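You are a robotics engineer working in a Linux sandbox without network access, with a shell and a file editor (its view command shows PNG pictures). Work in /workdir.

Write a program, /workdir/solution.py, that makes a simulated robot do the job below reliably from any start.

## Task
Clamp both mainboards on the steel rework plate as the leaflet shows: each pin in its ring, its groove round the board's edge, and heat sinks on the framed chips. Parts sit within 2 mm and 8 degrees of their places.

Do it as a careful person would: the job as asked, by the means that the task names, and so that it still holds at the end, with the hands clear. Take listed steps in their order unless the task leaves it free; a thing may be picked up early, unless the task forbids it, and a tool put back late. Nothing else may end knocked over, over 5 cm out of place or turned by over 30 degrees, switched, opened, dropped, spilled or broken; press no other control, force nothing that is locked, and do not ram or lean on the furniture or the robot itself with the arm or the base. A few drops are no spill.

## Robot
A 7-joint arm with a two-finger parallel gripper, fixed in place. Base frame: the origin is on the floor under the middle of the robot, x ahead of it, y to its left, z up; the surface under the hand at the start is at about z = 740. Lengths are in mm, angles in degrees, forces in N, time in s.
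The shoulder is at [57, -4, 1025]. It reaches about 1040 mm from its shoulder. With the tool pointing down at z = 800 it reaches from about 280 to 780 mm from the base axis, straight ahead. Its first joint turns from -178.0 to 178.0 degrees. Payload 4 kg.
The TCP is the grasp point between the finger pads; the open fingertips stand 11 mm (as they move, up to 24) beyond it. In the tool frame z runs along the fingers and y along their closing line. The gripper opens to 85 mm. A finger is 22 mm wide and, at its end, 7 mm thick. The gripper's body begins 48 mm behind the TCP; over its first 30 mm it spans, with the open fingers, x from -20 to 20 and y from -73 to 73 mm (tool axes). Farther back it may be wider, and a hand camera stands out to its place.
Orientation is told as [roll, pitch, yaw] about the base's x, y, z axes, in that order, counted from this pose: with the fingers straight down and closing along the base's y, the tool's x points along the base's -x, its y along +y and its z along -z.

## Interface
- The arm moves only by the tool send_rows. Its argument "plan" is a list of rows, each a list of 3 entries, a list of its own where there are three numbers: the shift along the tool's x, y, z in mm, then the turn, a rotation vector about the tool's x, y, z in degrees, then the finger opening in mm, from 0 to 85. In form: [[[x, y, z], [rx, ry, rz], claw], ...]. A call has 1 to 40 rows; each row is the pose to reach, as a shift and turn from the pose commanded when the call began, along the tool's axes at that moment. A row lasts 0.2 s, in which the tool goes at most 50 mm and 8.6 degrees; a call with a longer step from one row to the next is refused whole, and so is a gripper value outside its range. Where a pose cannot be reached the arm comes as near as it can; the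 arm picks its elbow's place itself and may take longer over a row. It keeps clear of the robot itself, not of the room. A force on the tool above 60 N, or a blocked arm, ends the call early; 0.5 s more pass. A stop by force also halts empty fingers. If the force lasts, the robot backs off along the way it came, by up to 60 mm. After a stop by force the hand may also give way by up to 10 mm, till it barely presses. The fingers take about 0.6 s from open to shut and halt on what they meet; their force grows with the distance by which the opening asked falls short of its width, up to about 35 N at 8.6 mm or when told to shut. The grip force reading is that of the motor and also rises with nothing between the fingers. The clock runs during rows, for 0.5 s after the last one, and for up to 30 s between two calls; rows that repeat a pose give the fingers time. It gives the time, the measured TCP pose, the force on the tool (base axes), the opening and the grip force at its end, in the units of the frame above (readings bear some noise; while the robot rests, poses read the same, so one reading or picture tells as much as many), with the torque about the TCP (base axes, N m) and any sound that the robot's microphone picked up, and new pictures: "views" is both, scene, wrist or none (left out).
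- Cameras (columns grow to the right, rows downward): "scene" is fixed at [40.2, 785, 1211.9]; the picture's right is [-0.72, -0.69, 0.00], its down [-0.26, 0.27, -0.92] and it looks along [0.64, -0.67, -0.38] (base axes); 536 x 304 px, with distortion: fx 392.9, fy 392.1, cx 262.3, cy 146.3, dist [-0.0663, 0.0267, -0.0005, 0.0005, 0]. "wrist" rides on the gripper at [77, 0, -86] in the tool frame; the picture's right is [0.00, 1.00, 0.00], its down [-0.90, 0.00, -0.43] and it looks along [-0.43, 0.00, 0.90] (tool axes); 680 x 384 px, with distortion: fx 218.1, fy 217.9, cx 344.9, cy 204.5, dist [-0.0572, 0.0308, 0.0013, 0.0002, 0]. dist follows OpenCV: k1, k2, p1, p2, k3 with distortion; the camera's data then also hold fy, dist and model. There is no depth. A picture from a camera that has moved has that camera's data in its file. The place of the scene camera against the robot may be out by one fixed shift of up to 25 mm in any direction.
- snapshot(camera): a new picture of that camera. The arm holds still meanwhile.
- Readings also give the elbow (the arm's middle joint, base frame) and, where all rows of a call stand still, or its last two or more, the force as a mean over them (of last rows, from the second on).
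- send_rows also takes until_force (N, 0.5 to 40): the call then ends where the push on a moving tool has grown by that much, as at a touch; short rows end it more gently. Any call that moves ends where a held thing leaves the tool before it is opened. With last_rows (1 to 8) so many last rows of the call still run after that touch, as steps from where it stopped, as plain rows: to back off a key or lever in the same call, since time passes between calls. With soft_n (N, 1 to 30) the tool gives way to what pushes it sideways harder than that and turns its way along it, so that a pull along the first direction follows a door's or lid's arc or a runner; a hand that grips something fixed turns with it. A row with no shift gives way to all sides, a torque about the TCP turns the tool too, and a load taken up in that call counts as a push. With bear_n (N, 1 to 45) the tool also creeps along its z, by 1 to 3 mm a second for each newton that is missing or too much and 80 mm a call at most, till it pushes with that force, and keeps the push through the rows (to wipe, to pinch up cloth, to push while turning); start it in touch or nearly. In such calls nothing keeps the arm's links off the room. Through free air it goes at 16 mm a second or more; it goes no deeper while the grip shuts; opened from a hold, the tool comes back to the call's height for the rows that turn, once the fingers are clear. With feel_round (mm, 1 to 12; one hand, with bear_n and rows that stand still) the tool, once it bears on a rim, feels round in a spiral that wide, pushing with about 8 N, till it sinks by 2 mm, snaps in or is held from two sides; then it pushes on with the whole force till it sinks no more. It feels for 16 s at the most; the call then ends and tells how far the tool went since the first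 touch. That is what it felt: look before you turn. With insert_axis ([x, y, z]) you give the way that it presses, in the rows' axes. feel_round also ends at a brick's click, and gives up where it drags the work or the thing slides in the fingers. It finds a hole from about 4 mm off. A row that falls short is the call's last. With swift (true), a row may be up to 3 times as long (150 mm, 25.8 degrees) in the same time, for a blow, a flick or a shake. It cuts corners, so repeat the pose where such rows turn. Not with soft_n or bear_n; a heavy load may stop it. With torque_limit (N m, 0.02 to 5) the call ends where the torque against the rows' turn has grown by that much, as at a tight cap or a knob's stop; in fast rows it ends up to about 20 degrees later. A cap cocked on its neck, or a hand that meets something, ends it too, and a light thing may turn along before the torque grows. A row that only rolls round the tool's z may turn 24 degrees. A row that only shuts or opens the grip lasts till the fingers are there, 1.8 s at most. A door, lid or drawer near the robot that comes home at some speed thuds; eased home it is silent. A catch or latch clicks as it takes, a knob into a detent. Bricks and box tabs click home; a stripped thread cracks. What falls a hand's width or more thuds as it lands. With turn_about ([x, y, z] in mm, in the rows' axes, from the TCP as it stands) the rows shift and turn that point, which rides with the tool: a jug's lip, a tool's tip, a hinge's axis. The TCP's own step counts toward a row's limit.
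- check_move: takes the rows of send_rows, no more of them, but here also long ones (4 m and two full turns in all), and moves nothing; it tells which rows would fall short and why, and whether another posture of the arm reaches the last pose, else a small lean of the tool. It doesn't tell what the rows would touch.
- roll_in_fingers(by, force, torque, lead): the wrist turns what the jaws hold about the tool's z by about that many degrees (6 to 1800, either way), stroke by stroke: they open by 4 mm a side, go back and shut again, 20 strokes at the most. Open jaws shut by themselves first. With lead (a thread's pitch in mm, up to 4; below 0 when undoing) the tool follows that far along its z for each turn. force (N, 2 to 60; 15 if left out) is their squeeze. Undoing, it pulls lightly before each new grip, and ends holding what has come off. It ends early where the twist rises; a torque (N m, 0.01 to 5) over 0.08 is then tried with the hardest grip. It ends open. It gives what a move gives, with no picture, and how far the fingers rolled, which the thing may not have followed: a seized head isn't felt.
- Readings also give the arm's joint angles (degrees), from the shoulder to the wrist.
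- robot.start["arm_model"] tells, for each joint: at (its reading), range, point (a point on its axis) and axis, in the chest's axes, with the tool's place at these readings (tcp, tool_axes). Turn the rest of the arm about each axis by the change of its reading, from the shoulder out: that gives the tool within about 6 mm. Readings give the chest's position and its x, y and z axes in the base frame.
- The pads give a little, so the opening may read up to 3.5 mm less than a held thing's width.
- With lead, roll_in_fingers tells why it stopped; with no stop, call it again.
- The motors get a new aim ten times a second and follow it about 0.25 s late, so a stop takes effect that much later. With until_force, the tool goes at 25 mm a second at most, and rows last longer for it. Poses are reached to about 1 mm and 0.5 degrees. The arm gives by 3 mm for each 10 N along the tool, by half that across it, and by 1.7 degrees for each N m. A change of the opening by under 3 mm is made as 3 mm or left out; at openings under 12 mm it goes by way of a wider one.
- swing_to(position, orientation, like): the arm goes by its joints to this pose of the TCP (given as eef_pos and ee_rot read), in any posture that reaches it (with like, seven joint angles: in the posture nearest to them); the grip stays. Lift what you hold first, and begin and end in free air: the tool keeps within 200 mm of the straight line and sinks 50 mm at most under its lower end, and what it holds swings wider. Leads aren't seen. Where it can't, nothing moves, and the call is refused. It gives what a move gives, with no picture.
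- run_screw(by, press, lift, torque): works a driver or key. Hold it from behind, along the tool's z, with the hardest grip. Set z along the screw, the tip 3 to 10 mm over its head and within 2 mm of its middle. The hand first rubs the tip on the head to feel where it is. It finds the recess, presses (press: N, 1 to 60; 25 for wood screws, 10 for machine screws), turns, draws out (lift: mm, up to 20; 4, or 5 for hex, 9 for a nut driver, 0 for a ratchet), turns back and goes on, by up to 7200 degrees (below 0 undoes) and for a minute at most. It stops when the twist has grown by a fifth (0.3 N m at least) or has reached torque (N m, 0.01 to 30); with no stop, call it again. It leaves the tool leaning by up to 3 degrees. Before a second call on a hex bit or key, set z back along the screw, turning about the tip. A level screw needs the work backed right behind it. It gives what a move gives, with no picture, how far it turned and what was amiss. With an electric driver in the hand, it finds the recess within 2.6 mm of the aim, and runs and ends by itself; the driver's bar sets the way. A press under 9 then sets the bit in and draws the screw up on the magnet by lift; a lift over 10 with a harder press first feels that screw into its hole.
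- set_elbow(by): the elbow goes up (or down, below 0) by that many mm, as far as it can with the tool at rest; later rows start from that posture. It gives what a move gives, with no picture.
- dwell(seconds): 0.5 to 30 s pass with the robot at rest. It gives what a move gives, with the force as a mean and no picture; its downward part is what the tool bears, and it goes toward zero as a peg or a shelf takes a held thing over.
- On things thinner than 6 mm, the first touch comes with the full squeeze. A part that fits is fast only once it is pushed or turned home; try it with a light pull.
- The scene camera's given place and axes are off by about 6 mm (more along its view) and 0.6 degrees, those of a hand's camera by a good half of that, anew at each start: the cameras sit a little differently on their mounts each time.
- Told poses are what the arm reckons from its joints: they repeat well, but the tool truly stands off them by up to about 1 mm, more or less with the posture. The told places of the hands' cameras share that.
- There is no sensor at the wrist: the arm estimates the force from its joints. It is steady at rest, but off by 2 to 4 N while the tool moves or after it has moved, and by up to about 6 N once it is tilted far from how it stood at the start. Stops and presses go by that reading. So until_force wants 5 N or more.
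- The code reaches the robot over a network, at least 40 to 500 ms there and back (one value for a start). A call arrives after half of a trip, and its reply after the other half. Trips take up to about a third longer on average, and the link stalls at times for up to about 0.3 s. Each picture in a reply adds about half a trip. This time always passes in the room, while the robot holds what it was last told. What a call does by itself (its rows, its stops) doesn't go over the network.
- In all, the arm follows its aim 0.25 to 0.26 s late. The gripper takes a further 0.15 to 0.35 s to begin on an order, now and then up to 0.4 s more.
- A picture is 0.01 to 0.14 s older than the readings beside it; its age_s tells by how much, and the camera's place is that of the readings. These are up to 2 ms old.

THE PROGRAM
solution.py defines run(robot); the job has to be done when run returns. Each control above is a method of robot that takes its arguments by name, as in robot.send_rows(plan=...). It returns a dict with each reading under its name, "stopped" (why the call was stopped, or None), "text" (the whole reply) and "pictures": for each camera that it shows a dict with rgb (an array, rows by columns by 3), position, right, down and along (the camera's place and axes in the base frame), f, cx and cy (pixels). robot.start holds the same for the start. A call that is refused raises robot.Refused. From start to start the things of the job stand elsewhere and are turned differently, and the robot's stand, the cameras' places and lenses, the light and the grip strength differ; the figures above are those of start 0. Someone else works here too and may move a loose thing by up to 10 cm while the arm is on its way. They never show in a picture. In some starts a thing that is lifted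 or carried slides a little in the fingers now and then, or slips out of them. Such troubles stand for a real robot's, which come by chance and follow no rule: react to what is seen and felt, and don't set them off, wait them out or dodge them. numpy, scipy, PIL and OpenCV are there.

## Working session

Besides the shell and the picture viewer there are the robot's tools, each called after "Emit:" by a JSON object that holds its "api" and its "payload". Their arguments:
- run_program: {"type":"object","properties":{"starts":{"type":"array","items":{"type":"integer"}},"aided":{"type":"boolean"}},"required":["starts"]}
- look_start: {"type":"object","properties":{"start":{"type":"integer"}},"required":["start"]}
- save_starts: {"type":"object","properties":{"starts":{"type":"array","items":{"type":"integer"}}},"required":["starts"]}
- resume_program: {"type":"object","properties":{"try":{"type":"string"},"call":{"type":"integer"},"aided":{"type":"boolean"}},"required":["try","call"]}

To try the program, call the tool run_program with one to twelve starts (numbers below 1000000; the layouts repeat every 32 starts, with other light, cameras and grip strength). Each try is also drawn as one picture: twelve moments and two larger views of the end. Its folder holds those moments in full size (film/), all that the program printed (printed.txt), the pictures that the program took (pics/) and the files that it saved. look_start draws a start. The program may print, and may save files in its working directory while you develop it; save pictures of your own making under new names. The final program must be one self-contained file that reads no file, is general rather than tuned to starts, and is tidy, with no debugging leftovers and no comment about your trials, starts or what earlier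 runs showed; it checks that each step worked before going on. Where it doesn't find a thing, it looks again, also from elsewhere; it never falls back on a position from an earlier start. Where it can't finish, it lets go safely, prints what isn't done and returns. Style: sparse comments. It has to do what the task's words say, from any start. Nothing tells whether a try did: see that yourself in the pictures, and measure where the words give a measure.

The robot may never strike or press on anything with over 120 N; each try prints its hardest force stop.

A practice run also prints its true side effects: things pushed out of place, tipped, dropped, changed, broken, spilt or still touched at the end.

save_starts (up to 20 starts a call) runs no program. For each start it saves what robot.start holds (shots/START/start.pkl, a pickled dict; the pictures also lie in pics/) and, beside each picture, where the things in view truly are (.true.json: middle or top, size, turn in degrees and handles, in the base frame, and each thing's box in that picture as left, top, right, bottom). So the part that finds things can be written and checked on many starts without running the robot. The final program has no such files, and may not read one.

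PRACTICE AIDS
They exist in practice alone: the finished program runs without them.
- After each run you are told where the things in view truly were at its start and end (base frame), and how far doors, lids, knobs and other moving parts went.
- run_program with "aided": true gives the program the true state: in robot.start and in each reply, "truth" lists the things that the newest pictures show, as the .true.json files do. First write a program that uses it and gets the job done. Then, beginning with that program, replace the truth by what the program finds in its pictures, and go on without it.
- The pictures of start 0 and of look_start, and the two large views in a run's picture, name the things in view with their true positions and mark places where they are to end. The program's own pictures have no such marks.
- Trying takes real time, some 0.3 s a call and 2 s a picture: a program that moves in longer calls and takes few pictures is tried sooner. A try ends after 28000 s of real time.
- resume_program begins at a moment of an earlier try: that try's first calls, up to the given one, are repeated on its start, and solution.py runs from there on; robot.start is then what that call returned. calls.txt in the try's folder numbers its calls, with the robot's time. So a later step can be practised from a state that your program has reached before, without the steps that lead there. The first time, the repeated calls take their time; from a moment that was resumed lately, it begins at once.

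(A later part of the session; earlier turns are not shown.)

```bash
cd /workdir && cat src/e_job.py
```

```text
@dataclass
class Held:
    """A thing in the fingers: its pose in the tool frame, and where the tool can put it back."""
    kind: Kind
    offset: Pose
    width: int
    home: Pose


class Hand:
    """Moves that keep clear of the work and watch the grip."""

    def __init__(self, robot, site):
        self.arm, self.site = Arm(robot), site
        self.planner = Planner(self.arm, site)
        self.mount, self.held = np.zeros(6), None

    def view(self):
        if "wrist" not in (self.arm.reply.get("pictures") or ()):
            self.move([self.arm.aim], until_force=15, look=True)
        return View(self.arm.reply["pictures"]["wrist"], self.arm.pose, self.arm.opening, self.mount)

    def solid(self, claw=None):
        """Points of the hand, with its fingers as they are and as asked, and of what it holds."""
        if self.held:
            return np.vstack([hand_points(self.held.width), self.held.offset(self.held.kind.hull())])
        return np.vstack([hand_points(round(x)) for x in (self.arm.claw, claw or self.arm.claw)])

    def move(self, path, claw=None, **options):
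        done = self.arm.follow(path, claw, **options)
        if self.held and (self.arm.opening < self.held.width - 3.7 or self.arm.reply["grip_force"] < 2):
            self.held = None
            raise Failed("a part slipped out of the fingers")
        return done

    def straight(self, goal, step=45.0, rest=0, **options):
        return self.move(self.arm.line(self.arm.aim, goal, step=step) + [goal] * rest, **options)

    def set_claw(self, claw):
        self.move([self.arm.aim] * 2, claw)

    def rise(self):
        goal = self.planner.hover(self.arm.aim, self.solid())
        if np.linalg.norm(goal.p - self.arm.aim.p) > 1.5 and not self.straight(goal, step=6):
            raise Failed("the hand is caught")

    def unwind(self):
        """A steep lean may flip the wrist. High over the table, swings back to the posture that the plans assume."""
        for point in (vec(440, 0, 1000), vec(400, 0, 1100)):
            if self.arm.flipped and not self.held:
                self.rise()
                self.straight(Pose(point, self.arm.aim.R))
                self.arm.swing(Pose(point, tool(180)))
                note("UNWIND", self.arm.reply["joint angles"])  # dev

    def go(self, goals, claw=None):
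        """Travels to the first of the goals that has a clear way, and gives the view from there."""
        self.unwind()
        arm, planner, solid = self.arm, self.planner, self.solid(claw)
        start = planner.hover(arm.aim, solid)
        for goal in goals:
            if arm.joints(goal) is None or not planner.free(goal, solid):
                continue
            for on_the_way in (claw, None):
                body = self.solid(on_the_way)
                if path := arm.route(start, goal, lambda x: planner.free(x, body)):
                    path = [start] + path if start.p[2] > arm.aim.p[2] + 2 else path
                    if on_the_way != claw:
                        path = [goal] if self.move(path) else None
                    if not (path and self.move(path + [goal] * 2, claw, look=True)):
                        raise Failed("the arm was stopped on its way")
                    return self.view()
        raise Failed("the arm has no clear way")

    def look_at(self, point, slant, earlier=()):
        return self.go(self.planner.viewpoints(point, slant, earlier, self.solid(85)), 85)

    def feel(self, goal, overshoot=4.0):
        """Comes straight down over goal until it bears lightly on something."""
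        arm = self.arm
        for _ in range(5):
            above = goal.at_height(arm.aim.p[2] - 1)
            if self.move([above] + arm.line(above, goal.shifted(-overshoot * UP), step=0.7), until_force=5) and arm.pose.p[2] < arm.aim.p[2] + 1.5:
                break
            depth = arm.pose.p[2] - 2.2
            self.straight(arm.aim.at_height(depth), step=1.2, rest=1, until_force=15, look=True)
            note("   feel %.2f %.2f" % (depth + 2.2 - goal.p[2], arm.pose.p[2] - goal.p[2]), arm.reply["force"])  # dev
            if arm.pose.p[2] > depth + 1:
                return
        raise Failed("nothing was felt where a surface should be")

    def grasp(self, thing, plan):
        """From the hover over a thing, comes down round it and grips."""
        grip, goal = plan.grip, plan.start @ plan.grip.tool
        for _ in range(2):
            if self.straight(goal, step=4, rest=1, until_force=7) or np.linalg.norm(self.arm.pose.p - goal.p) < 1.5:
                break
        else:
            raise Failed("the fingers met something on their way down")
        self.set_claw(grip.width - 5)
        note("   gripped", self.arm.opening, self.arm.reply["grip_force"], goal.local(self.arm.pose.p))  # dev
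        if not grip.width - 3.6 < self.arm.opening < grip.width + 1.5:
            self.set_claw(grip.width + plan.start_spare)
            raise Failed("the fingers did not close on the part as planned")
        self.site.loose.remove(thing)
        self.held = Held(thing.kind, Pose(self.arm.pose.local(plan.start.p) * [1, 0, 1], grip.tool.R.T), grip.width, goal)

    def push(self, board, cage, path):
        """Rests the fingertips on both sides of a board and leads it along the path."""
        first, *hands = (pose @ cage.tool for pose in path)
        self.go([self.planner.hover(first, hand_points(cage.width))], cage.width)
        self.straight(first.shifted(7 * UP), step=4, until_force=7)
        self.feel(first)
        level = self.arm.pose.p[2] - 0.6
        done = self.move([hand.at_height(level) for hand in hands], until_force=12)
        board.pose, board.sure = path[-1], False
        self.rise()
        if not done:
            raise Failed("a board met something as it was pushed")

    def release(self, spare):
        """Eases the press and lets go."""
        arm = self.arm
        if arm.aim.p[2] < arm.pose.p[2] - 0.3:
            self.move([Pose(arm.pose.p, arm.aim.R)], until_force=15)
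        held, self.held = self.held, None
        self.set_claw(held.width + spare)

    def set_down(self, goal, spare):
        """Sets the held thing down with the tool at goal, as a loose thing."""
        held = self.held
        self.rise()
        self.go([self.planner.hover(goal, self.solid())])
        self.straight(goal.shifted(7 * UP), step=4, until_force=7)
        self.feel(goal, 7)
        self.site.loose.append(Thing(held.kind, Pose(self.arm.pose(held.offset.p), np.eye(3))))
        self.release(spare)
        self.rise()

    def come_clear(self):
        """Puts back what is held, or else lets it go as low as it can, and rises."""
        if self.held:
            try:
                self.set_down(self.held.home, 8)
            except Failed:
                if self.held:
                    self.straight(self.arm.aim.at_height(self.site.table), step=3, until_force=7)
                    self.release(8)
        self.rise()


class Job:
    def __init__(self, robot):
        self.site = Site()
        self.hand = Hand(robot, self.site)
        self.arm, self.planner = self.hand.arm, self.hand.planner
        self.surveys, self.placings = 0, Counter()

    def find_mat(self):
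        site, views = self.site, [self.hand.view()]
        for y in (0, 300, -300, None):
            try:
                site.find_mat(views)
                break
            except Failed:
                if y is None:
                    raise
                self.arm.swing(Pose(vec(420, y, 1080), tool(180)))
                views.append(self.hand.view())
        site.find_leaflet([])
        self.arm.swing(Pose(vec(440, site.mat.pose.p[1], 980), tool(180)))

    def survey(self):
        """Looks over the mat and round it, from other points each time."""
        site, views = self.site, []
        shift = rz(137 * self.surveys) @ [30 * min(self.surveys, 2), 0, 0]
        self.surveys += 1
        for x, y in ((-150, 180), (60, 180), (60, -180), (-150, -180)):
            point = site.mat.pose([x, y, 217]) + shift
            views.append(self.hand.go([Pose(point - [back, 0, 0], tool(180, tilt)) for back in (0, 50) for tilt in range(0, 26, 5)], 85))
        return views

    def prepare(self):
        """Finds the work place, and calibrates the camera on the plate and its height by touch."""
        site, hand = self.site, self.hand
        overview = self.survey()
        site.find_mat(overview)
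        site.find_leaflet(overview)
        site.find_plate(overview)
        middle, close = site.plate.p, []
        bearing = self.planner.bearing(middle)
        for n, yaw in enumerate(range(60, 301, 60)):
            height, side = ((150, 45), (190, -45))[n % 2]
            goals = [Pose(middle + (height + more) * UP - R @ (CAMERA + [-30, side, 0]), R)
                     for more in (0, 40) for R in (tool(bearing + yaw + turn) for turn in (0, 20, -20))]
            close.append(hand.go(goals, 85))
        site.calibrate(close)
        site.find_loose(overview)
        spots = site.plate(lattice([0], [0, -25, 25, -45, 45], [0]))
        spot = max(spots, key=lambda p: min(45, *(box.gap(p) for box in site.obstacles())))
        goal = Pose(spot + tip_length(16) * UP, tool(bearing + 180))
        hand.go([self.planner.hover(goal, hand_points(16))], 16)
        hand.straight(goal.shifted(10 * UP), step=4, until_force=7)
        hand.feel(goal, 10)
        site.level = self.arm.pose.p[2] - tip_length(self.arm.opening)
        note("level", site.level)  # dev
        hand.rise()
        site.calibrate(close)
        site.find_mat(overview)
        site.find_leaflet(overview)
        site.find_loose(overview)

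    def look_again(self):
        site, views = self.site, self.survey()
        try:
            site.track_plate(views)
        except Failed:
            site.find_plate(views)
        site.find_loose(views)

    def inspect(self, thing):
        """Finds a loose thing's kind and pose from close by, with more views while there is doubt."""
        site, point, views, found = self.site, thing.pose.p, [], None
        others = site.small_things(thing)
        if thing.kind.family == "board":
            for slant in (0, 35, 35):
                views.append(self.hand.look_at(point, slant, views).without(others))
            found = recognise_board(thing.kind, views, point, site.board_heights(point))
        else:
            for n in range(7):
                views.append(self.hand.look_at(point, 35 if n < 3 else 48, views).without(others))
                if n >= 1 + (thing.kind.family == "sink"):
                    found, margin = recognise(thing.kind.colour, views, point, site.floors)
                    if margin > (0.2 if found and found.pose.tilt < 10 else 0.5) or (n > 2 + site.failures(thing) and not found):
                        break
        if not found:
            site.loose.remove(thing)
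            site.setbacks.append(point)
            raise Failed(f"no {thing.kind.colour} {thing.kind.family} is where one was seen")
        thing.kind, thing.pose, thing.sure = found.kind, found.pose, True

    def pick(self, thing, plan):
        """Grips the thing after a last look at it. False if it has moved since the plan was made."""
        hand, claw = self.hand, plan.grip.width + plan.start_spare
        hover = self.planner.hover(plan.start @ plan.grip.tool, hand_points(plan.grip.width))
        view = hand.go([hover], claw).without(self.site.small_things(thing))
        if not (self.site.nearly_placed(thing) or in_sight(thing, view)):
            before = thing.pose
            self.inspect(thing)
            if np.linalg.norm(thing.pose.p - before.p) > 2:
                return False
            hand.go([hover], claw)
        hand.grasp(thing, plan)
        if thing.kind.family == "board" and abs(thing.pose.p[2] - self.site.level - 3.7) < 1.2:
            self.site.stands.append(Box(thing.pose.at_height(self.site.level - 2), vec(14, 24, 4)))
        if thing.kind.round:
            self.unhook(thing)
        hand.rise()
        return True

    def unhook(self, pin):
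        """Slides a gripped pin off a board's edge, so that it can be lifted."""
        for board in self.site.placed.keys() & BOARDS:
            pose = self.site.plate @ self.site.placed[board]
            local = pose.local(pin.pose.p)
            beyond = abs(local[:2]) - board.kind.size[:2] / 2
            if 0 < beyond.max() < 9 and pin.pose.p[2] < self.site.level + 10:
                out = pose.R[:, beyond.argmax()] * np.sign(local[beyond.argmax()])
                self.hand.held.home = self.arm.aim.shifted((12 - beyond.max()) * out)
                self.hand.straight(self.hand.held.home, step=2)

    def gauge(self, place, rest=None):
        """Measures the plate and the held thing in one picture; gives the place's pose and the thing's pose relative to it.
        With rest, the thing is known to be that far above its place."""
        view, held = self.hand.view(), self.hand.held
        pose = self.arm.pose @ held.offset
        target = (self.site.track_plate([view], [Thing(held.kind, pose)]) @ self.site.target(place)).levelled()
        if rest is not None:
            pose = pose.at_height(target.p[2] + rest)
        pose = refine_held(held.kind, view, pose)
        before = held.offset  # dev
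        if not pose:
            raise Failed(f"the {place.name} doesn't sit in the fingers as it should")
        held.offset = self.arm.pose.inverse() @ pose
        error = target.inverse() @ pose
        note("   gauge", "in hand", held.offset.p - before.p, "error", error.p, rotvec(error.R))  # dev
        return target, error

    def holding_at(self, pose):
        """The tool's pose with the held thing at that pose."""
        return pose @ self.hand.held.offset.inverse()

    def seat_board(self, place):
        """Lowers a board onto its pegs, anew while it lands on top of them."""
        hand = self.hand
        target, _ = self.gauge(place)
        for _ in range(5):
            hand.straight(self.holding_at(target.shifted(7 * UP)), step=4, rest=2, until_force=7, look=True)
            target, _ = self.gauge(place)
            hand.feel(self.holding_at(target))
            target, error = self.gauge(place)
            if error.p[2] < 1.6 and abs(error.p[:2]).max() < 1:
                return
            hand.straight(self.arm.aim.shifted(7 * UP), step=3)
        raise Failed(f"the {place.name} doesn't go onto its pegs")

    def seat_pin(self, place):
        """Sets a pin on the plate outside its ring and slides it in, so that its groove takes the board's edge."""
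        hand = self.hand
        target, _ = self.gauge(place)
        outside = self.holding_at(target @ place.entry())
        hand.straight(outside.shifted(6 * UP), step=4, until_force=7)
        hand.feel(outside)
        target, error = self.gauge(place, 0)
        level = self.arm.pose.p[2] + 0.1
        self.hand.move([self.arm.aim.at_height(level)], until_force=15)
        for _ in range(4):
            stops = [self.holding_at(target.shifted(out * target.R[:, 0])).at_height(level) for out in (min(error.p[0] + 1.5, 4.5), 0.5)]
            hand.move(self.arm.line(self.arm.aim, stops[0], step=1.5) + self.arm.line(*stops, step=1) + stops[1:], until_force=7, look=True)
            target, error = self.gauge(place, 0)
            if error.p[0] < 1 and abs(error.p[1]) < 0.7:
                return

    def seat_sink(self, place):
        """Dips a corner of a heat sink into the chip's frame and slides it into the frame's corner. Let go, it settles flat."""
        hand, arm, entry = self.hand, self.arm, place.entry()
        target, _ = self.gauge(place)
        hand.straight(self.holding_at(target @ entry).shifted(6 * UP), step=4, until_force=7)
        hand.feel(self.holding_at(target @ entry))
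        hand.move([Pose(arm.pose.p + 0.3 * UP, arm.aim.R)], until_force=15, look=True)
        before = np.inf
        for _ in range(4):
            target, error = self.gauge(place, entry.p[2])
            short = (SINK_SLIDE + 0.5 - (error.p - entry.p) * place.inward) * [1, 1, 0]
            note("   short", short)  # dev
            if not 0.45 < short.max() < before - 0.3:  # there, or stopped by the frame
                return
            before = short.max()
            hand.straight(arm.aim.shifted(target.R @ (place.inward * np.maximum(short, 0))), step=0.8, rest=1, until_force=9, look=True)

    def measure(self, place, views):
        """A placed thing's pose in the plate's frame, or None if it doesn't show there."""
        site, kind = self.site, place.kind
        others = [Thing(x.kind, site.plate @ pose) for x, pose in site.placed.items() if x is not place and x.board]
        views = [view.without(others if kind.family == "board" else []) for view in views]
        pose = kind.top.search(views, site.plate @ site.placed[place], 5, 0.5)[0]
        pose, share = kind.top.fit(views, pose, [1, 1, 1, FIRM, FIRM, FIRM] if kind.round else [1, 1, 1, 2, 2, 2])
        error = (site.plate @ site.target(place)).inverse() @ pose  # dev
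        note("   audit", place.name, error.p, rotvec(error.R), "share %.2f" % share)  # dev
        return site.plate.inverse() @ pose if share > 0.4 else None

    def sits_well(self, place, pose):
        """After two tries for the best fit, less will do: still well within the leaflet's 2 mm and 8 degrees."""
        if pose is None:
            return False
        error = self.site.target(place).inverse() @ pose
        shift, height, turn = (1.45, 0.6, 3.5) if self.placings[place] < 3 else (1.7, 1.1, 6.5)
        return np.linalg.norm(error.p[:2]) < shift and abs(error.p[2]) < height and (place.kind.round or turn_between(error.R, np.eye(3)) < turn)

    def overlook(self, board, side, doubted):
        """A view of a board with the whole plate round it, and the plate's pose in that view."""
        site, goals = self.site, []
        yaw = site.plate.yaw + 90 + 180 * (abs(wrap(site.plate.yaw - 90 - self.planner.bearing(site.plate.p))) > 90)
        for tilt, turn in itertools.product((0, 8, 16), (0, 15, -15)):
            R = tool(yaw + turn, tilt, self.planner.bearing(site.plate.p))
            eye = site.plate(board.pose.p * [0.8, 0, 0]) + tool(yaw) @ [75 - abs(side) / 2, side, -142 - tilt]
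            goals.append(Pose(eye - R @ CAMERA, R))
        view = self.hand.go(goals, 85)
        return view, site.track_plate([view], doubted=doubted)

    def audit(self, board):
        """Checks a board and all that is on it; what is amiss in two pairs of views counts as loose again."""
        site, sights = self.site, []
        doubtful = group = [place for place in PLACES if place in site.placed and board in (place, place.board)]
        for side in (65, 30):
            sights += [self.overlook(board, x, group) for x in (side, -side)]
            views = [view.moved(site.plate @ plate.inverse()) for view, plate in sights]
            poses = {place: self.measure(place, views) for place in group}
            heights = [pose.p[2] - place.pose.p[2] for place, pose in poses.items() if pose]
            poses = {place: pose and pose.shifted(-np.median(heights + [0]) * UP) for place, pose in poses.items()}
            for place in doubtful:
                if self.sits_well(place, poses[place]):
                    site.placed[place] = poses[place].levelled().at_height(place.pose.p[2])
                    doubtful = [x for x in doubtful if x is not place]
            if not doubtful:
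                return
        for place in doubtful:
            note("AMISS", place.name)  # dev
            if place is not board or len(group) == 1:
                last = site.placed.pop(place)
                site.loose.append(Thing(place.kind, site.plate @ (poses[place] or last), poses[place] is not None))

    def choose(self, place):
        """The loose thing to handle next for a place: one that is in the way, or else the nearest that may suit."""
        site = self.site
        spot = Box(site.plate @ site.target(place), place.kind.size / 2)
        things = [x for x in site.loose if x.kind is place.kind]
        things = things or [x for x in site.loose if not x.sure and x.kind in WARM_KINDS and place.kind in WARM_KINDS]
        if not things:
            raise Failed(f"no part is in sight for the {place.name}")
        thing = min(things, key=lambda x: (site.failures(x) // 2, spot.gap(x.pose.p)))
        strays = [x for x in site.loose if x is not thing and x.kind.family != "board" and not site.nearly_placed(x)]
        return min([x for x in strays if spot.gap(x.pose.p) < 24] + [thing], key=lambda x: site.failures(x) // 3), thing

    def advance(self, place):
        """One step toward filling a place: a close look at a thing, setting it aside upright, or placing it."""
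        thing, wanted = self.choose(place)
        note("==", place.name, thing.kind.colour, thing.kind.size[0], thing.pose.p, thing.sure)  # dev
        try:
            if not thing.sure:
                self.inspect(thing)
            elif plan := thing is wanted and thing.pose.tilt < 50 and self.planner.direct(thing, place):
                note("   plan", plan.grip.tool.p, "yaw %.0f" % (plan.start @ plan.grip.tool).yaw, plan.start_spare, plan.end_spare)  # dev
                if self.pick(thing, plan):
                    self.seat(place, plan)
            else:
                self.set_aside(thing)
        except Failed:
            if thing.sure:
                self.site.setbacks.append(thing.pose.p)
            raise

    def seat(self, place, plan):
        site, hand = self.site, self.hand
        hand.go([self.planner.hover(self.holding_at(site.plate @ site.target(place) @ place.entry()), hand.solid())])
        {"board": self.seat_board, "pin": self.seat_pin, "sink": self.seat_sink}[place.kind.family](place)
        hand.release(plan.end_spare)
        site.placed[place] = site.target(place)
        self.placings[place] += 1
        hand.rise()
        self.audit(place.board or place)

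    def set_aside(self, thing):
        """Moves a thing to a clear spot; where the fingers have no room for that, turns to its neighbours."""
        near = [x for x in self.site.loose if x is not thing and np.linalg.norm(x.pose.p - thing.pose.p) < thing.kind.size[1] / 2 + 45]
        if unsure := [x for x in near if not x.sure and self.site.failures(x) < 2]:
            self.inspect(unsure[0])
            return
        if way := thing.kind.family == "board" and self.planner.slide(thing):
            note("   slide", way[0].tool.p, way[1][-1].p, way[1][-1].yaw, len(way[1]))  # dev
            self.hand.push(thing, *way)
            return
        for other in [thing] + near:
            if plan := other.sure and other.kind.family != "board" and self.planner.restage(other):
                note("   restage", plan.grip.tool.p, "slants %.0f %.0f" % (180 - (plan.start @ plan.grip.tool).tilt, 180 - (plan.end @ plan.grip.tool).tilt), "end tilt %.0f" % plan.end.tilt, plan.end.p)  # dev
                if self.pick(other, plan):
                    self.hand.set_down(plan.end @ plan.grip.tool, plan.end_spare)
                    self.site.setbacks += [plan.end.p] * bool(plan.start.tilt < 10)
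                return
        raise Failed(f"the fingers can't get at a {thing.kind.colour} {thing.kind.family}")

    def open_places(self):
        return [place for place in PLACES if place not in self.site.placed]

    def begin(self):
        self.find_mat()
        for tries_left in (2, 1, 0):
            try:
                return self.prepare()
            except Failed as trouble:
                note("TROUBLE", trouble)  # dev
                if not tries_left:
                    raise
                self.hand.rise()

    def work(self):
        self.begin()
        steps, stale, checked = Counter(), False, False
        while not checked:
            place = next(iter(self.open_places()), None)
            steps[place] += 1
            if steps[place] > 60:
                raise Failed("too many tries")
            try:
                if stale:
                    self.hand.come_clear()
                    self.look_again()
                    stale = False
                if place:
                    self.advance(place)
                else:
                    for board in BOARDS:
                        self.audit(board)
                    checked = not self.open_places()
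            except Failed as trouble:
                print(f"Looking again: {trouble}.")
                steps[place] += 3
                stale = True

    def withdraw(self):
        self.hand.come_clear()
        point = vec(440, self.arm.aim.p[1], 960)
        self.hand.go([Pose(point, tool(180)), self.arm.aim.at_height(960)], 85)


def run(robot):
    robot = Logged(robot)  # dev
    job = Job(robot)
    robot.job = job  # dev
    try:
        job.work()
        print("Both boards are clamped and all heat sinks are in place.")
    except Exception as trouble:
        import traceback; traceback.print_exc(file=__import__("sys").stdout)  # dev
        print(f"Stopped: {trouble}. Not done: {', '.join(place.name for place in job.open_places()) or 'the last check'}.")
    finally:  # dev
        robot.save()  # dev
    try:
        if job.site.leaflet:
            job.withdraw()
    except Exception as trouble:
        print(f"The hand could not withdraw: {trouble}.")
    robot.save(True)  # dev
```

```bash
cd /workdir && cat src/a_geom.py src/b_view.py
```

```text
"""Clamps both mainboards on the rework plate: boards, then their pins, then the heat sinks."""
import copy
import itertools
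from collections import Counter
from contextlib import suppress
from dataclasses import dataclass, replace
from functools import cache

import cv2
import numpy as np
from scipy.ndimage import map_coordinates, median_filter
from scipy.optimize import least_squares
from scipy.spatial.transform import Rotation

UP = np.array([0.0, 0.0, 1.0])
TOOL_DOWN = np.diag([-1.0, 1.0, -1.0])
CAMERA = np.array([77.0, 0.0, -86.0])


class Failed(Exception):
    """A step did not work."""


def vec(*values):
    return np.array(values, float)


def unit(v):
    return v / np.linalg.norm(v)


def spin(turn):
    return cv2.Rodrigues(np.radians(np.asarray(turn, float)))[0]


def rotvec(R):
    return Rotation.from_matrix(R).as_rotvec(degrees=True)


def rz(angle):
    return spin([0, 0, angle])


def turn_between(A, B):
    return np.degrees(np.arccos(np.clip(((A * B).sum() - 1) / 2, -1, 1)))


def heading(v):
    return np.degrees(np.arctan2(v[1], v[0]))


def wrap(angle, period=360):
    return (angle + period / 2) % period - period / 2


def angle_between(a, b):
    return np.degrees(np.arccos(np.clip(np.dot(a, b), -1, 1)))


def align(a, b):
    """The least rotation that takes unit vector a to b."""
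    axis = np.cross(a, b)
    return spin(axis / (np.linalg.norm(axis) + 1e-12) * angle_between(a, b))


def tool(yaw, tilt=0.0, toward=0.0):
    """Fingers down at that yaw, then leant so that they point toward that heading."""
    return spin(tilt * rz(toward) @ [0, -1, 0]) @ rz(yaw) @ TOOL_DOWN


def tip_length(opening):
    """How far the fingertips stand beyond the TCP."""
    return 10.9 + 0.957 * (np.sqrt(57.15 ** 2 - (opening / 2 - 4.9) ** 2) - 43.04)


def lattice(*axes):
    return np.stack(np.meshgrid(*axes, indexing="ij"), -1).reshape(-1, len(axes)).astype(float)


def disc(radius):
    return cv2.getStructuringElement(cv2.MORPH_ELLIPSE, (2 * radius + 1,) * 2)


def opened(mask, radius):
    return cv2.morphologyEx(mask.astype(np.uint8), cv2.MORPH_OPEN, disc(radius))


def closed(mask, radius):
    return cv2.morphologyEx(mask.astype(np.uint8), cv2.MORPH_CLOSE, disc(radius))


def teal(rgb):
    r, g, b = np.moveaxis(rgb, -1, 0).astype(np.float32)
    return (2 * r < np.minimum(g, b)) & (abs(g - b) < 0.25 * g) & (g > 40)


@dataclass
class Pose:
    p: np.ndarray
    R: np.ndarray

    def __call__(self, points):
        return np.asarray(points, float) @ self.R.T + self.p

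    def __matmul__(self, other):
        return Pose(self(other.p), self.R @ other.R)

    def local(self, points):
        return (np.asarray(points, float) - self.p) @ self.R

    def inverse(self):
        return Pose(-self.p @ self.R, self.R.T)

    def shifted(self, shift):
        return Pose(self.p + shift, self.R)

    def turned(self, R):
        return Pose(self.p, self.R @ R)

    def at_height(self, z):
        return Pose(vec(*self.p[:2], z), self.R)

    def levelled(self):
        return Pose(self.p, rz(self.yaw))

    def nudged(self, x):
        """Shifted by x[:3] and turned by x[3:], along its own axes."""
        return Pose(self(x[:3]), self.R @ spin(x[3:6]))

    @property
    def yaw(self):
        return heading(self.R[:, 0])

    @property
    def tilt(self):
        return angle_between(self.R[:, 2], UP)



def level_path(*stops):
    """Level poses through the stops, about 5 mm or degrees apart, without the first."""
    path = []
    for a, b in zip(stops, stops[1:]):
        turn = wrap(b.yaw - a.yaw)
        n = 1 + int(np.linalg.norm(b.p - a.p) + abs(turn)) // 5
        path += [Pose(a.p + t * (b.p - a.p), rz(a.yaw + t * turn)) for t in np.arange(1, n + 1) / n]
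    return path


RED, BLUE, WARM, WHITE, BRIGHT, TAN = range(6)


def hand_pieces(opening):
    """Convex pieces of the hand that stand in the wrist camera's view, in the tool frame."""
    tip, half = tip_length(opening), opening / 2
    pad = lattice([-11, 11], [half + 0.5, half + 7.5], [tip, tip - 38])
    link = np.vstack([lattice([-7, 7], [half + 13], [tip - 6]), lattice([-14, 14], [half + 4, half + 22], [tip - 40]),
                      lattice([-19, 19], [half / 2 + 2, half / 2 + 50], [-52, -62])])
    return pad, link, pad * [1, -1, 1], link * [1, -1, 1], lattice([-20, 24], [-35, 35], [-55, -65])


class View:
    """A wrist picture. The camera's told place is corrected by the shared array mount."""

    def __init__(self, picture, hand, opening, mount):
        axes = Rotation.from_matrix(np.c_[picture["right"], picture["down"], picture["along"]]).as_matrix()
        self.told, self.hand, self.mount = Pose(vec(*picture["position"]), axes), hand, mount
        self.focal, self.middle, self.dist = vec(picture["f"], picture["fy"]), vec(picture["cx"], picture["cy"]), picture["dist"]
        self.rgb = picture["rgb"]
        mat = self.rgb[teal(self.rgb)]
        self.gain = (120 / np.median(mat, axis=0)[[1, 1, 2]] if len(mat) > 500 else np.ones(3)).astype(np.float32)
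        r, g, b = cv2.GaussianBlur(self.rgb * self.gain, (0, 0), 0.5).transpose(2, 0, 1)
        self.layers = np.stack([r - g, b - r, r - b, np.minimum(r, np.minimum(g, b)), (r + 2 * g) / 3, r])
        self.clear = np.pad(np.ones(np.subtract(r.shape, 6), np.uint8), 3)
        self.hide(hand(piece) for piece in hand_pieces(opening))

    def hide(self, solids):
        mask = np.ones_like(self.clear)
        for points in solids:
            if self.camera.local(points)[:, 2].min() > 5:
                cv2.fillConvexPoly(mask, cv2.convexHull(self.project(points).round().astype(np.int32)), 0)
        self.clear = self.clear & cv2.erode(mask, disc(1))

    def without(self, things):
        """The same picture, with what these things cover left out."""
        other = copy.copy(self)
        other.hide(thing.pose(thing.kind.hull(0.3)) for thing in things)
        return other

    def moved(self, pose):
        other = copy.copy(self)
        other.told = pose @ self.told
        return other

    def depths(self):
        """The picture as taken from several places along its view, where the camera's told place is least sure."""
        return [self.moved(Pose(depth * self.told.R[:, 2], np.eye(3))) for depth in range(-20, 21, 5)]

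    @property
    def camera(self):
        return self.told.nudged(self.mount)

    def project(self, points):
        c = self.camera.local(points)
        xy = c[..., :2] / np.maximum(c[..., 2:], 1)
        x, y = xy[..., 0], xy[..., 1]
        k1, k2, p1, p2, k3 = self.dist
        s = np.minimum(x * x + y * y, 5)
        tangential = np.stack([2 * p1 * x * y + p2 * (s + 2 * x * x), p1 * (s + 2 * y * y) + 2 * p2 * x * y], -1)
        return (xy * (1 + s * (k1 + s * (k2 + s * k3)))[..., None] + tangential) * self.focal + self.middle

    def sees(self, pixels):
        u, v = np.moveaxis(np.clip(np.round(pixels), 0, np.array(self.clear.shape[::-1]) - 1).astype(int), -1, 0)
        return self.clear[v, u] > 0

    def sample(self, layer, pixels):
        u, v = np.moveaxis(pixels, -1, 0)
        return map_coordinates(self.layers, np.broadcast_arrays(layer, v, u), order=1, mode="nearest")

    def colours(self, points):
        """The colours at a grid of points, and whether each is in sight."""
        pixels = self.project(points).astype(np.float32)
        return cv2.remap(self.rgb, pixels, None, cv2.INTER_LINEAR) * self.gain, self.sees(pixels)


@dataclass
class Lines:
    """Stations on the bright lines of a thing's top, or on edges whose bright side lies along across."""
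    points: np.ndarray
    across: np.ndarray
    layer: np.ndarray
    gap: np.ndarray
    edge: np.ndarray

    @staticmethod
    def of(points, across, layer, gap, edge=False):
        n = len(points)
        return Lines(points, np.broadcast_to(across, (n, 3)), np.full(n, layer), np.full(n, gap), np.full(n, edge))

    @staticmethod
    def ring(centre, radius, layer, gap):
        out = np.array([rz(a)[:, 0] for a in range(0, 360, 15)])
        return Lines.of(centre + radius * out, out, layer, gap)

    @staticmethod
    def frame(centre, half, count, layer, gap, edge=False):
        sides = [np.c_[np.ones(count), np.linspace(-0.8, 0.8, count), np.zeros(count)] @ rz(a).T for a in range(0, 360, 90)]
        return Lines.join(Lines.of(centre + side * vec(*half, 0), -side.mean(0), layer, gap, edge) for side in sides)

    @staticmethod
    def join(pieces):
        return Lines(*map(np.concatenate, zip(*(vars(x).values() for x in pieces))))

    def moved(self, pose):
        return replace(self, points=pose(self.points), across=self.across @ pose.R.T)

    def only(self, keep):
        return Lines(*(x[keep] for x in vars(self).values()))

    def probe(self, view, pose):
        """Pixels of the stations, with the normal and the line's reach there."""
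        at, along, across = view.project(pose(self.points + 0.1 * np.stack([0 * self.across, np.cross(UP, self.across), self.across])))
        normal = (along - at)[:, ::-1] * [1, -1] / (np.linalg.norm(along - at, axis=1, keepdims=True) + 1e-9)
        scale = 10 * ((across - at) * normal).sum(1)
        return at, normal * np.sign(scale)[:, None], np.maximum(abs(scale) * self.gap, 1.3)[:, None]

    def shown(self, view, pose, at):
        """Which stations are in sight; an edge counts only where it is the thing's outline."""
        return view.sees(at) & ~(self.edge & (self.across @ unit(pose.local(view.camera.p)) < -0.1))

    def contrast(self, view, at, step):
        """Two measures of how the lines stand out at these pixels: a smooth one and a strict one."""
        low, mid, high = (view.sample(self.layer, at + k * step) for k in (-1, 0, 1))
        return (np.where(self.edge, high - low, mid - (low + high) / 2),
                np.where(self.edge, np.minimum(high - mid, mid - low), mid - np.maximum(low, high)))

    def scores(self, views, pose, shifts=np.zeros((1, 3))):
        """From 0 (absent) to 1: how well the lines show with the thing at each shift from pose."""
        total, count = 0, 0
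        for view in views:
            _, normal, gap = self.probe(view, pose)
            at = view.project(pose(self.points) + shifts[:, None])
            strict, seen = np.maximum(self.contrast(view, at, normal * gap)[1], 0), self.shown(view, pose, at)
            total, count = total + (seen * strict / (strict + 6)).sum(1), count + seen.sum(1)
        return total / np.maximum(count, 0.4 * len(self.points))

    def search(self, views, pose, reach, step, turns=(0,)):
        """The best level shift and turn from pose, and its score."""
        span = np.arange(-(reach // step), reach // step + 1) * step
        shifts = lattice(span, span, [0])
        poses = [Pose(pose.p, rz(turn) @ pose.R) for turn in turns]
        scores = np.array([self.scores(views, x, shifts) for x in poses])
        i, j = np.unravel_index((scores - 0.04 * np.linalg.norm(shifts, axis=1) / reach).argmax(), scores.shape)
        return poses[i].shifted(shifts[j]), scores[i, j]

    def trace(self, view, pose, reach):
        """How far from each station its line lies in the picture, and the weight of that finding."""
        at, normal, gap = self.probe(view, pose)
        offsets = np.arange(-reach, reach + 0.1, 0.25)
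        smooth, strict = self.contrast(view, at + offsets[:, None, None] * normal, normal * gap)
        best, n = smooth.argmax(0), np.arange(len(at))
        inner = np.clip(best, 1, len(offsets) - 2)
        a, b, c = smooth[inner - 1, n], smooth[inner, n], smooth[inner + 1, n]
        strength = np.maximum(strict[inner, n], 0) * (best == inner) * self.shown(view, pose, at)
        return at, normal, offsets[inner] + np.clip(0.125 * (c - a) / np.maximum(2 * b - a - c, 1e-6), -0.25, 0.25), strength / (strength + 12)

    def fit(self, views, guess, slack):
        """Refines a pose; slack is the doubt per axis. Also gives the share of the lines in sight that are met."""
        slack, x = vec(*slack), np.zeros(6)
        for reach in (2.0, 1.5, 1.25):
            pose = guess.nudged(x * slack)
            traces = [self.trace(view, pose, reach) for view in views]
            at, normal, offset, strength = map(np.concatenate, zip(*traces))
            moved = [np.concatenate([view.project(pose.nudged(step)(self.points)) for view in views]) for step in np.diag(slack / 100)]
            J, miss = 100 * ((moved - at) * normal).sum(2).T, offset
            for scale in (1.0, 0.6, 0.4, 0.3, 0.3):
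                weight = strength / (1 + (miss / scale) ** 2) / 0.3 ** 2
                change = np.linalg.solve(J.T * weight @ J + np.eye(6), J.T * weight @ offset - x)
                miss = offset - J @ change
            x += change
        seen = np.concatenate([self.shown(view, pose, trace[0]) for view, trace in zip(views, traces)])
        return guess.nudged(x * slack), ((abs(miss) < 0.5) & (strength > 0.25)).sum() / max(seen.sum(), min(0.3 * len(self.points), 45))
```

```bash
cd /workdir && cat src/b_w_things.py
```

```text
BEVEL = 1.6
FIN_PITCH = 7 / 24
SEAT = 0.15  # height of a chip's top over the middle of a board
SINK_SLIDE = 1.8


@dataclass(eq=False)
class Kind:
    """A sort of thing. Its frame has the origin in its middle and z up; a heat sink's fins run along y."""
    colour: str
    family: str
    size: np.ndarray
    top: Lines

    @property
    def round(self):
        return self.family == "pin"

    @cache
    def hull(self, grown=0.0):
        x, y, z = self.size / 2 + grown
        if self.round:
            return np.array([rz(a) @ [x, 0, h] for a in range(0, 360, 10) for h in (-z, z)])
        return lattice([-x, x], [-y, y], [-z, z])

    def depth(self, R):
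        """How far it reaches below its middle in that attitude."""
        return (self.hull() @ R[2]).max()

    def at_rest(self, R):
        """The nearest attitude in which it stays put on a level top."""
        up = R[2]
        if self.round and abs(up[2]) < 0.7:
            face = unit(up * [1, 1, 0])
        else:
            face = np.sign(up) * (np.arange(3) == (2 if self.round else abs(up).argmax()))
        return align(R @ face, UP) @ R


@dataclass(eq=False)
class Thing:
    kind: Kind
    pose: Pose
    sure: bool = False


@dataclass(eq=False)
class Place:
    """Where a thing belongs, in the plate's frame. A pin's x points away from its board."""
    name: str
    kind: Kind
    pose: Pose
    board: "Place" = None

    @property
    def inward(self):
        return np.sign(self.board.pose.p - self.pose.p) * [1, 1, 0]

    def entry(self):
        """How the thing is set down before it is slid home, relative to its place: a pin outside its ring,
        a heat sink leant onto one corner, which keeps the fingers off the pins."""
        if self.kind.family != "sink":
            return Pose(vec(8 * self.kind.round, 0, 0), np.eye(3))
        corner, R = (self.inward - UP) * self.kind.size / 2, spin(14 * unit(np.cross(UP, self.inward)))
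        return Pose(corner - R @ corner - SINK_SLIDE * self.inward, R)


def sink_kind(width):
    fins, along = width * FIN_PITCH * vec(-1.5, -0.5, 0.5, 1.5), width * np.linspace(-0.35, 0.35, 5)
    lines = [Lines.of(lattice(fins, along, [5.5]), vec(1, 0, 0), BRIGHT, width * FIN_PITCH / 2)]
    for s in (-1, 1):
        lines.append(Lines.of(lattice(np.r_[fins - 0.25, fins + 0.25], [s * width / 2], [5.5]), vec(0, -s, 0), WARM, 0.9, True))
        lines.append(Lines.of(lattice([s * width / 2], along, [5.5]), vec(-s, 0, 0), WARM, 0.9, True))
    return Kind("copper", "sink", vec(width, width, 11), Lines.join(lines))


PINS = {colour: Kind(colour, "pin", vec(15, 15, 16), Lines.ring(8 * UP, 3.65, WHITE, 1.8)) for colour in ("red", "blue", "yellow")}
LARGE, SMALL = sink_kind(16), sink_kind(11)
WARM_KINDS = [LARGE, SMALL, PINS["yellow"]]


def leaflet_steps():
    """The places, step by step as on the leaflet."""
    layout = {"customer": ("grey", -55.4, [(-6, 15), (8, -20)],
                           [("yellow", 0, 15.75), ("blue", 0, -15.75), ("blue", 180, -2), ("red", 90, 6), ("red", 270, 4)]),
              "donor": ("green", 55.4, [(4, -16), (8, 21)], [("blue", 0, 6), ("blue", 180, 0), ("red", 90, -6), ("red", 270, -5)])}
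    boards, pins, sinks = [], [], []
    for name, (colour, x, chips, rings) in layout.items():
        top = Lines.join([Lines.frame(vec(*chips[0], 1.46), (8.82, 8.82), 7, WHITE, 1.2),
                          Lines.frame(vec(*chips[1], 1.46), (6.33, 6.33), 5, WHITE, 1.2),
                          Lines.frame(-0.57 * UP, (22.42, 34.36), 12, TAN, 1.2)])
        board = Place(f"{name} board", Kind(colour, "board", vec(46, 70, 3.4), top), Pose(vec(x, 0, 5.7), np.eye(3)))
        boards.append([board])
        pins.append([Place(f"{tint} pin of the {name} board", PINS[tint],
                           Pose(vec(x, 0, 8) + rz(side) @ [38.7 if side % 180 else 27.07, along, 0], rz(side)), board)
                     for tint, side, along in rings])
        sinks.append([Place(f"{size} heat sink of the {name} board", kind, board.pose.shifted([*chip, SEAT + 5.5]), board)
                      for size, kind, chip in zip(("large", "small"), (LARGE, SMALL), chips)])
    return boards + pins + sinks


STEPS = leaflet_steps()
PLACES = [place for step in STEPS for place in step]
BOARDS = [place for place in PLACES if place.kind.family == "board"]
PLATE_SIZE = vec(224, 136, 6)
PEGS = dict(zip(BOARDS, ([(17.3, 28.7), (-16.2, -28.2)], [(-17.2, 23.8), (16.5, -28.5)])))
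RINGS = [Lines.ring(place.pose.p * [1, 1, 0], 8.67, {"red": RED, "blue": BLUE, "yellow": WARM}[place.kind.colour], 1.4)
         for place in PLACES if place.kind.round]
PLATE = Lines.join(RINGS + [Lines.frame(-0.15 * UP, (111.6, 67.67), 16, RED, 1.2, True)])
ATTITUDES = [rz(a) @ spin(b * axis) for a in range(0, 360, 15) for b in (0, 25, 45, 65, 90) for axis in (vec(1, 0, 0), vec(0.7, 0.7, 0))]
QUARTER_TURNS = Rotation.create_group("O").as_matrix().round()
FIRM = 1e-3


def painted(colour, rgb):
    """Where a picture shows a part of that colour, with its flanks, which mirror the mat."""
    r, g, b = np.moveaxis(rgb, -1, 0)
    if colour == "red":
        return (r > 1.35 * np.maximum(g, b) + 8) & (g < 1.25 * b + 8) | (np.maximum(g, b) < 28)
    if colour == "blue":
        return (b > 1.3 * g + 8) & (b > 1.35 * r)
    brown = (abs(r - 1.1 * g) < 0.2 * g) & (b > 0.68 * g) & (g < 100)
    mat_edge = brown & (opened(brown, 2).mean() > 0.02)
    green = (abs(r - 0.63 * g) < 0.26 * g) & (abs(b - 0.67 * g) < 0.19 * g)
    board = green & ((green & (g > 55)).mean() > 0.08)
    return (g > 1.13 * b + 3) & ((r > 0.9 * g) | (g < 80) | (b < 0.3 * g)) & ~mat_edge & ~board


def tangent_planes(view, colour, point):
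    """Planes through the camera that touch the outline of the part nearest to point, as normals and offsets."""
    eye = view.camera.p
    distance, axes = np.linalg.norm(point - eye), align(-UP, unit(point - eye))
    span = np.arange(-27, 27.1, 0.3)
    flat = lattice(span, span, [0]).reshape(len(span), len(span), 3)
    rgb, seen = view.colours(point + flat @ axes.T)
    mask = opened(closed(painted(colour, cv2.GaussianBlur(rgb, (0, 0), 1.2)) & seen, 2), 4)
    ways = np.array([rz(a)[:, 0] for a in range(0, 360, 12)])
    for patches, least, grown in ((cv2.dilate(mask, disc(9)), 1500, 0), (opened(mask, 12), 900, 5)):  # joined up, or else split
        _, labels, stats, middles = cv2.connectedComponentsWithStats(patches)
        off = np.linalg.norm(middles * 0.3 - 27, axis=1) + 100 * (stats[:, cv2.CC_STAT_AREA] < least)
        if off[1:].min(initial=100) < 15:
            region = cv2.dilate(np.uint8(labels == 1 + off[1:].argmin()), disc(grown)) & mask > 0
            reach = flat[region] @ ways.T
            if np.ptp(reach, axis=0).max() < 29:
                break
    else:
        return None
    whole = cv2.erode(seen.astype(np.uint8), disc(5))[region][reach.argmax(0)] > 0
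    if whole.mean() < 0.5:
        return None
    normals = (ways + np.outer(reach.max(0) / distance, UP))[whole] @ axes.T
    normals /= np.linalg.norm(normals, axis=1, keepdims=True)
    return normals, normals @ eye


def fit_solid(kind, planes, attitudes, floor=None):
    """The pose in which the solid touches all the planes, and the miss. On a floor it may only turn about the upright."""
    normals, offsets = map(np.concatenate, zip(*planes))
    inverse = np.linalg.pinv(normals)

    def room(R):
        return offsets - BEVEL - (normals @ R @ kind.hull(-BEVEL).T).max(1)

    def polish(R):
        def misses(x):
            rest = 0.002 * x[4:] if floor is None else [8 * (x[2] - floor - kind.depth(R)), 10 * x[4], 10 * x[5]]
            return np.r_[room(spin(x[4:]) @ R) - normals @ x[:3] - x[3], 3 * x[3], rest]

        start = np.r_[inverse @ room(R), np.zeros(4)]
        if floor is not None:
            start[2] = floor + kind.depth(R)
        found = least_squares(misses, start, loss="soft_l1", f_scale=0.4, x_scale=[1, 1, 1, 1, 8, 8, 8], max_nfev=25)
        return Pose(found.x[:3], spin(found.x[4:]) @ R), abs(found.fun).mean()

    likely = sorted(attitudes, key=lambda R: (room(R) - normals @ (inverse @ room(R))).std())[:3]
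    return min(map(polish, likely), key=lambda x: x[1])


def facing(view, pose, normal):
    return unit(view.camera.p - pose.p) @ pose.R @ normal


def fin_evidence(kind, views, pose):
    """Positive where the faces that should show fins in that pose do."""
    width, total = kind.size[0], 0
    phase = np.linspace(-1.4375, 1.4375, 24)
    x = phase * width * FIN_PITCH
    patches = [(UP, lattice(x, s * width * np.linspace(0.15, 0.38, 5), [5.5])) for s in (-1, 1)]
    patches += [(vec(0, s, 0), lattice(x, [s * width / 2], np.linspace(1.2, 4.2, 5))) for s in (-1, 1)]
    for view, (normal, points) in itertools.product(views, patches):
        profile = view.colours(pose(points).reshape(len(x), -1, 3))[0][..., 1].mean(1)
        ripple = profile - np.polyval(np.polyfit(x, profile, 2), x)
        swing = 2 * abs(ripple @ np.exp(2j * np.pi * phase)) / (profile + 10).sum()
        square_on = facing(view, pose, normal)
        total += np.clip(4 * (square_on - 0.45), 0, 1) * np.clip(12 * (1.01 - square_on), 0.3, 1) * (min(swing, 0.2) - 0.05)
    return 4 * total


def head_evidence(kind, views, pose):
    """Positive where the pin's white ring and its groove lie as in that pose."""
    total = 0
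    rim = np.array([rz(a) @ [7, 0, 0] for a in range(0, 360, 10)])
    for view in views:
        end_on = facing(view, pose, UP)
        if end_on > 0.45:
            total += kind.top.fit([view], pose, [1, 1, FIRM, FIRM, FIRM, FIRM])[1] - 0.4
        if abs(end_on) < 0.6:
            side = rim[facing(view, pose, rim.T) > -1]
            head, groove = (np.ptp(view.colours(pose([side + z * UP]))[0], axis=-1).mean() for z in (3.5, -3.5))
            total += (head - groove) / (head + groove + 10)
    return total


def upright_pin(kind, views, point, floors):
    """The pose of a pin of that kind that stands near point, by its white ring; None if there is none."""
    tries = [kind.top.search(views, Pose(vec(*point[:2], floor + 8), np.eye(3)), 7, 0.5) for floor in floors(point)]
    guess = max(tries, key=lambda x: x[1])[0]
    pose, share = kind.top.fit(views, guess, [1, 1, 1, FIRM, FIRM, FIRM])
    head = pose([[rz(a) @ [5.8, 0, 8] for a in range(0, 360, 20)]])
    coloured = np.mean([painted(kind.colour, view.colours(head)[0]) for view in views])
    note("   upright", kind.colour, pose.p, "dz %.2f share %.2f coloured %.2f" % (pose.p[2] - guess.p[2], share, coloured))  # dev
    return pose.at_height(guess.p[2]) if share > 0.7 and coloured > 0.6 and abs(pose.p[2] - guess.p[2]) < 0.8 else None


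def recognise(colour, views, point, floors):
    """The small part near point, and by how much its top is told from its other faces. None if no part fits."""
    pin = PINS.get(colour, PINS["yellow"])
    if pose := upright_pin(pin, views, point, floors):
        return Thing(pin, pose, True), 1
    outlines = [(view, tangent_planes(view, colour, point)) for view in views]
    views, planes = [v for v, x in outlines if x], [x for _, x in outlines if x]
    if len(views) < 2:
        return None, 0
    kinds = WARM_KINDS if colour in ("copper", "yellow") else [PINS[colour]]
    kind, pose, miss = min(((kind, *fit_solid(kind, planes, ATTITUDES)) for kind in kinds), key=lambda x: x[2])
    if miss > 0.8:
        return None, 0
    R = kind.at_rest(pose.R)
    foot = pose.p[2] - kind.depth(R)
    floor = min(floors(pose.p), key=lambda z: abs(z + 1 - foot))
    floor = floor if abs(floor + 1 - foot) < 3.5 else foot
    level, level_miss = fit_solid(kind, planes, [R], floor)
    if level_miss < 1.3 * miss + 0.1 or turn_between(R, pose.R) < 11:
        pose = Pose(level.p, kind.at_rest(level.R)).at_height(floor + kind.depth(R))
    evidence = head_evidence if kind.round else fin_evidence
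    turns = [np.eye(3), spin([180, 0, 0])] if kind.round else [Q for Q in QUARTER_TURNS if np.allclose(abs(Q) @ kind.size, kind.size)]
    ranked = sorted(((evidence(kind, views, pose.turned(Q)), pose.R @ Q) for Q in turns), key=lambda x: -x[0])
    score, R = ranked[0]
    rival = next(s for s, other in ranked if other[:, 2] @ R[:, 2] < 0.5 or abs(other[:, 1] @ R[:, 1]) < 0.5)
    if kind.round and abs(R[2, 2]) < 0.99:
        R = R @ rz(heading(R[2]))
    note("   recognise", colour, kind.size[0], pose.p, "up", R[:, 2], "miss %.2f/%.2f margin %.2f views %d" % (miss, level_miss, score - rival, len(views)))  # dev
    return Thing(kind, Pose(pose.p, R), True), score - rival


def recognise_board(kind, views, point, heights):
    """The board near point, sought in the first view and then fitted to all. None if it isn't there."""
    tries = [kind.top.search(views[:1], Pose(vec(*point[:2], z), np.eye(3)), 10, 1, range(0, 360, 3)) for z in heights]
    pose = max(tries, key=lambda x: x[1])[0]
    pose = kind.top.fit(views[:1], pose, [1, 1, 2, 3, 3, 2])[0]
    sight = views[0].camera.p - pose.p
    shifts = np.outer(np.arange(-8, 8, 0.4), sight / sight[2])
    pose, share = kind.top.fit(views, pose.shifted(shifts[kind.top.scores(views[1:], pose, shifts).argmax()]), [1, 1, 1, 2, 2, 2])
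    note("   board", kind.colour, [round(x[1], 2) for x in tries], pose.p, "yaw %.1f tilt %.1f share %.2f" % (pose.yaw, pose.tilt, share))  # dev
    height = min(heights, key=lambda z: abs(z - pose.p[2]))
    if pose.tilt < 2 and abs(height - pose.p[2]) < 1.5:
        pose = pose.levelled().at_height(height)
    return Thing(kind, pose, True) if share > 0.45 else None


def refine_held(kind, view, pose):
    """The pose of a thing in the fingers, or None. Where fins don't show or glare hides a pin's ring, the given pose stands."""
    if kind.family == "sink":
        fins = kind.top.only(~kind.top.edge)
        shifts = np.outer(np.linspace(-0.45, 0.45, 13) * kind.size[0] * FIN_PITCH, pose.R[:, 0])
        found, share = fins.fit([view], pose.shifted(shifts[fins.scores([view], pose, shifts).argmax()]), [1] + [FIRM] * 5)
        note("   held share %.2f" % share)  # dev
        return found if share > 0.6 else pose
    turns, slack = ((0,), [1, 1] + [FIRM] * 4) if kind.round else ((-2, 0, 2), np.ones(6))
    found, share = kind.top.fit([view], kind.top.search([view], pose, 6, 0.4, turns)[0], slack)
    note("   held share %.2f" % share)  # dev
    glare = kind.round and view.sample(WHITE, view.project(pose([8 * UP])))[0] > 150
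    return found if share > 0.35 else pose if glare else None


def in_sight(thing, view):
    """Whether the view shows the thing where it is thought to be."""
    kind = thing.kind
    if kind.family == "board":
        return kind.top.fit([view], thing.pose, [1, 1, 1, FIRM, FIRM, 1])[1] > 0.4
    planes = tangent_planes(view, kind.colour, thing.pose.p)
    if planes is None:
        return False
    normals, offsets = planes
    miss = np.median(abs(offsets - BEVEL - (normals @ thing.pose(kind.hull(-BEVEL)).T).max(1)))
    note("   in sight %.2f" % miss)  # dev
    return miss < 1.5
```

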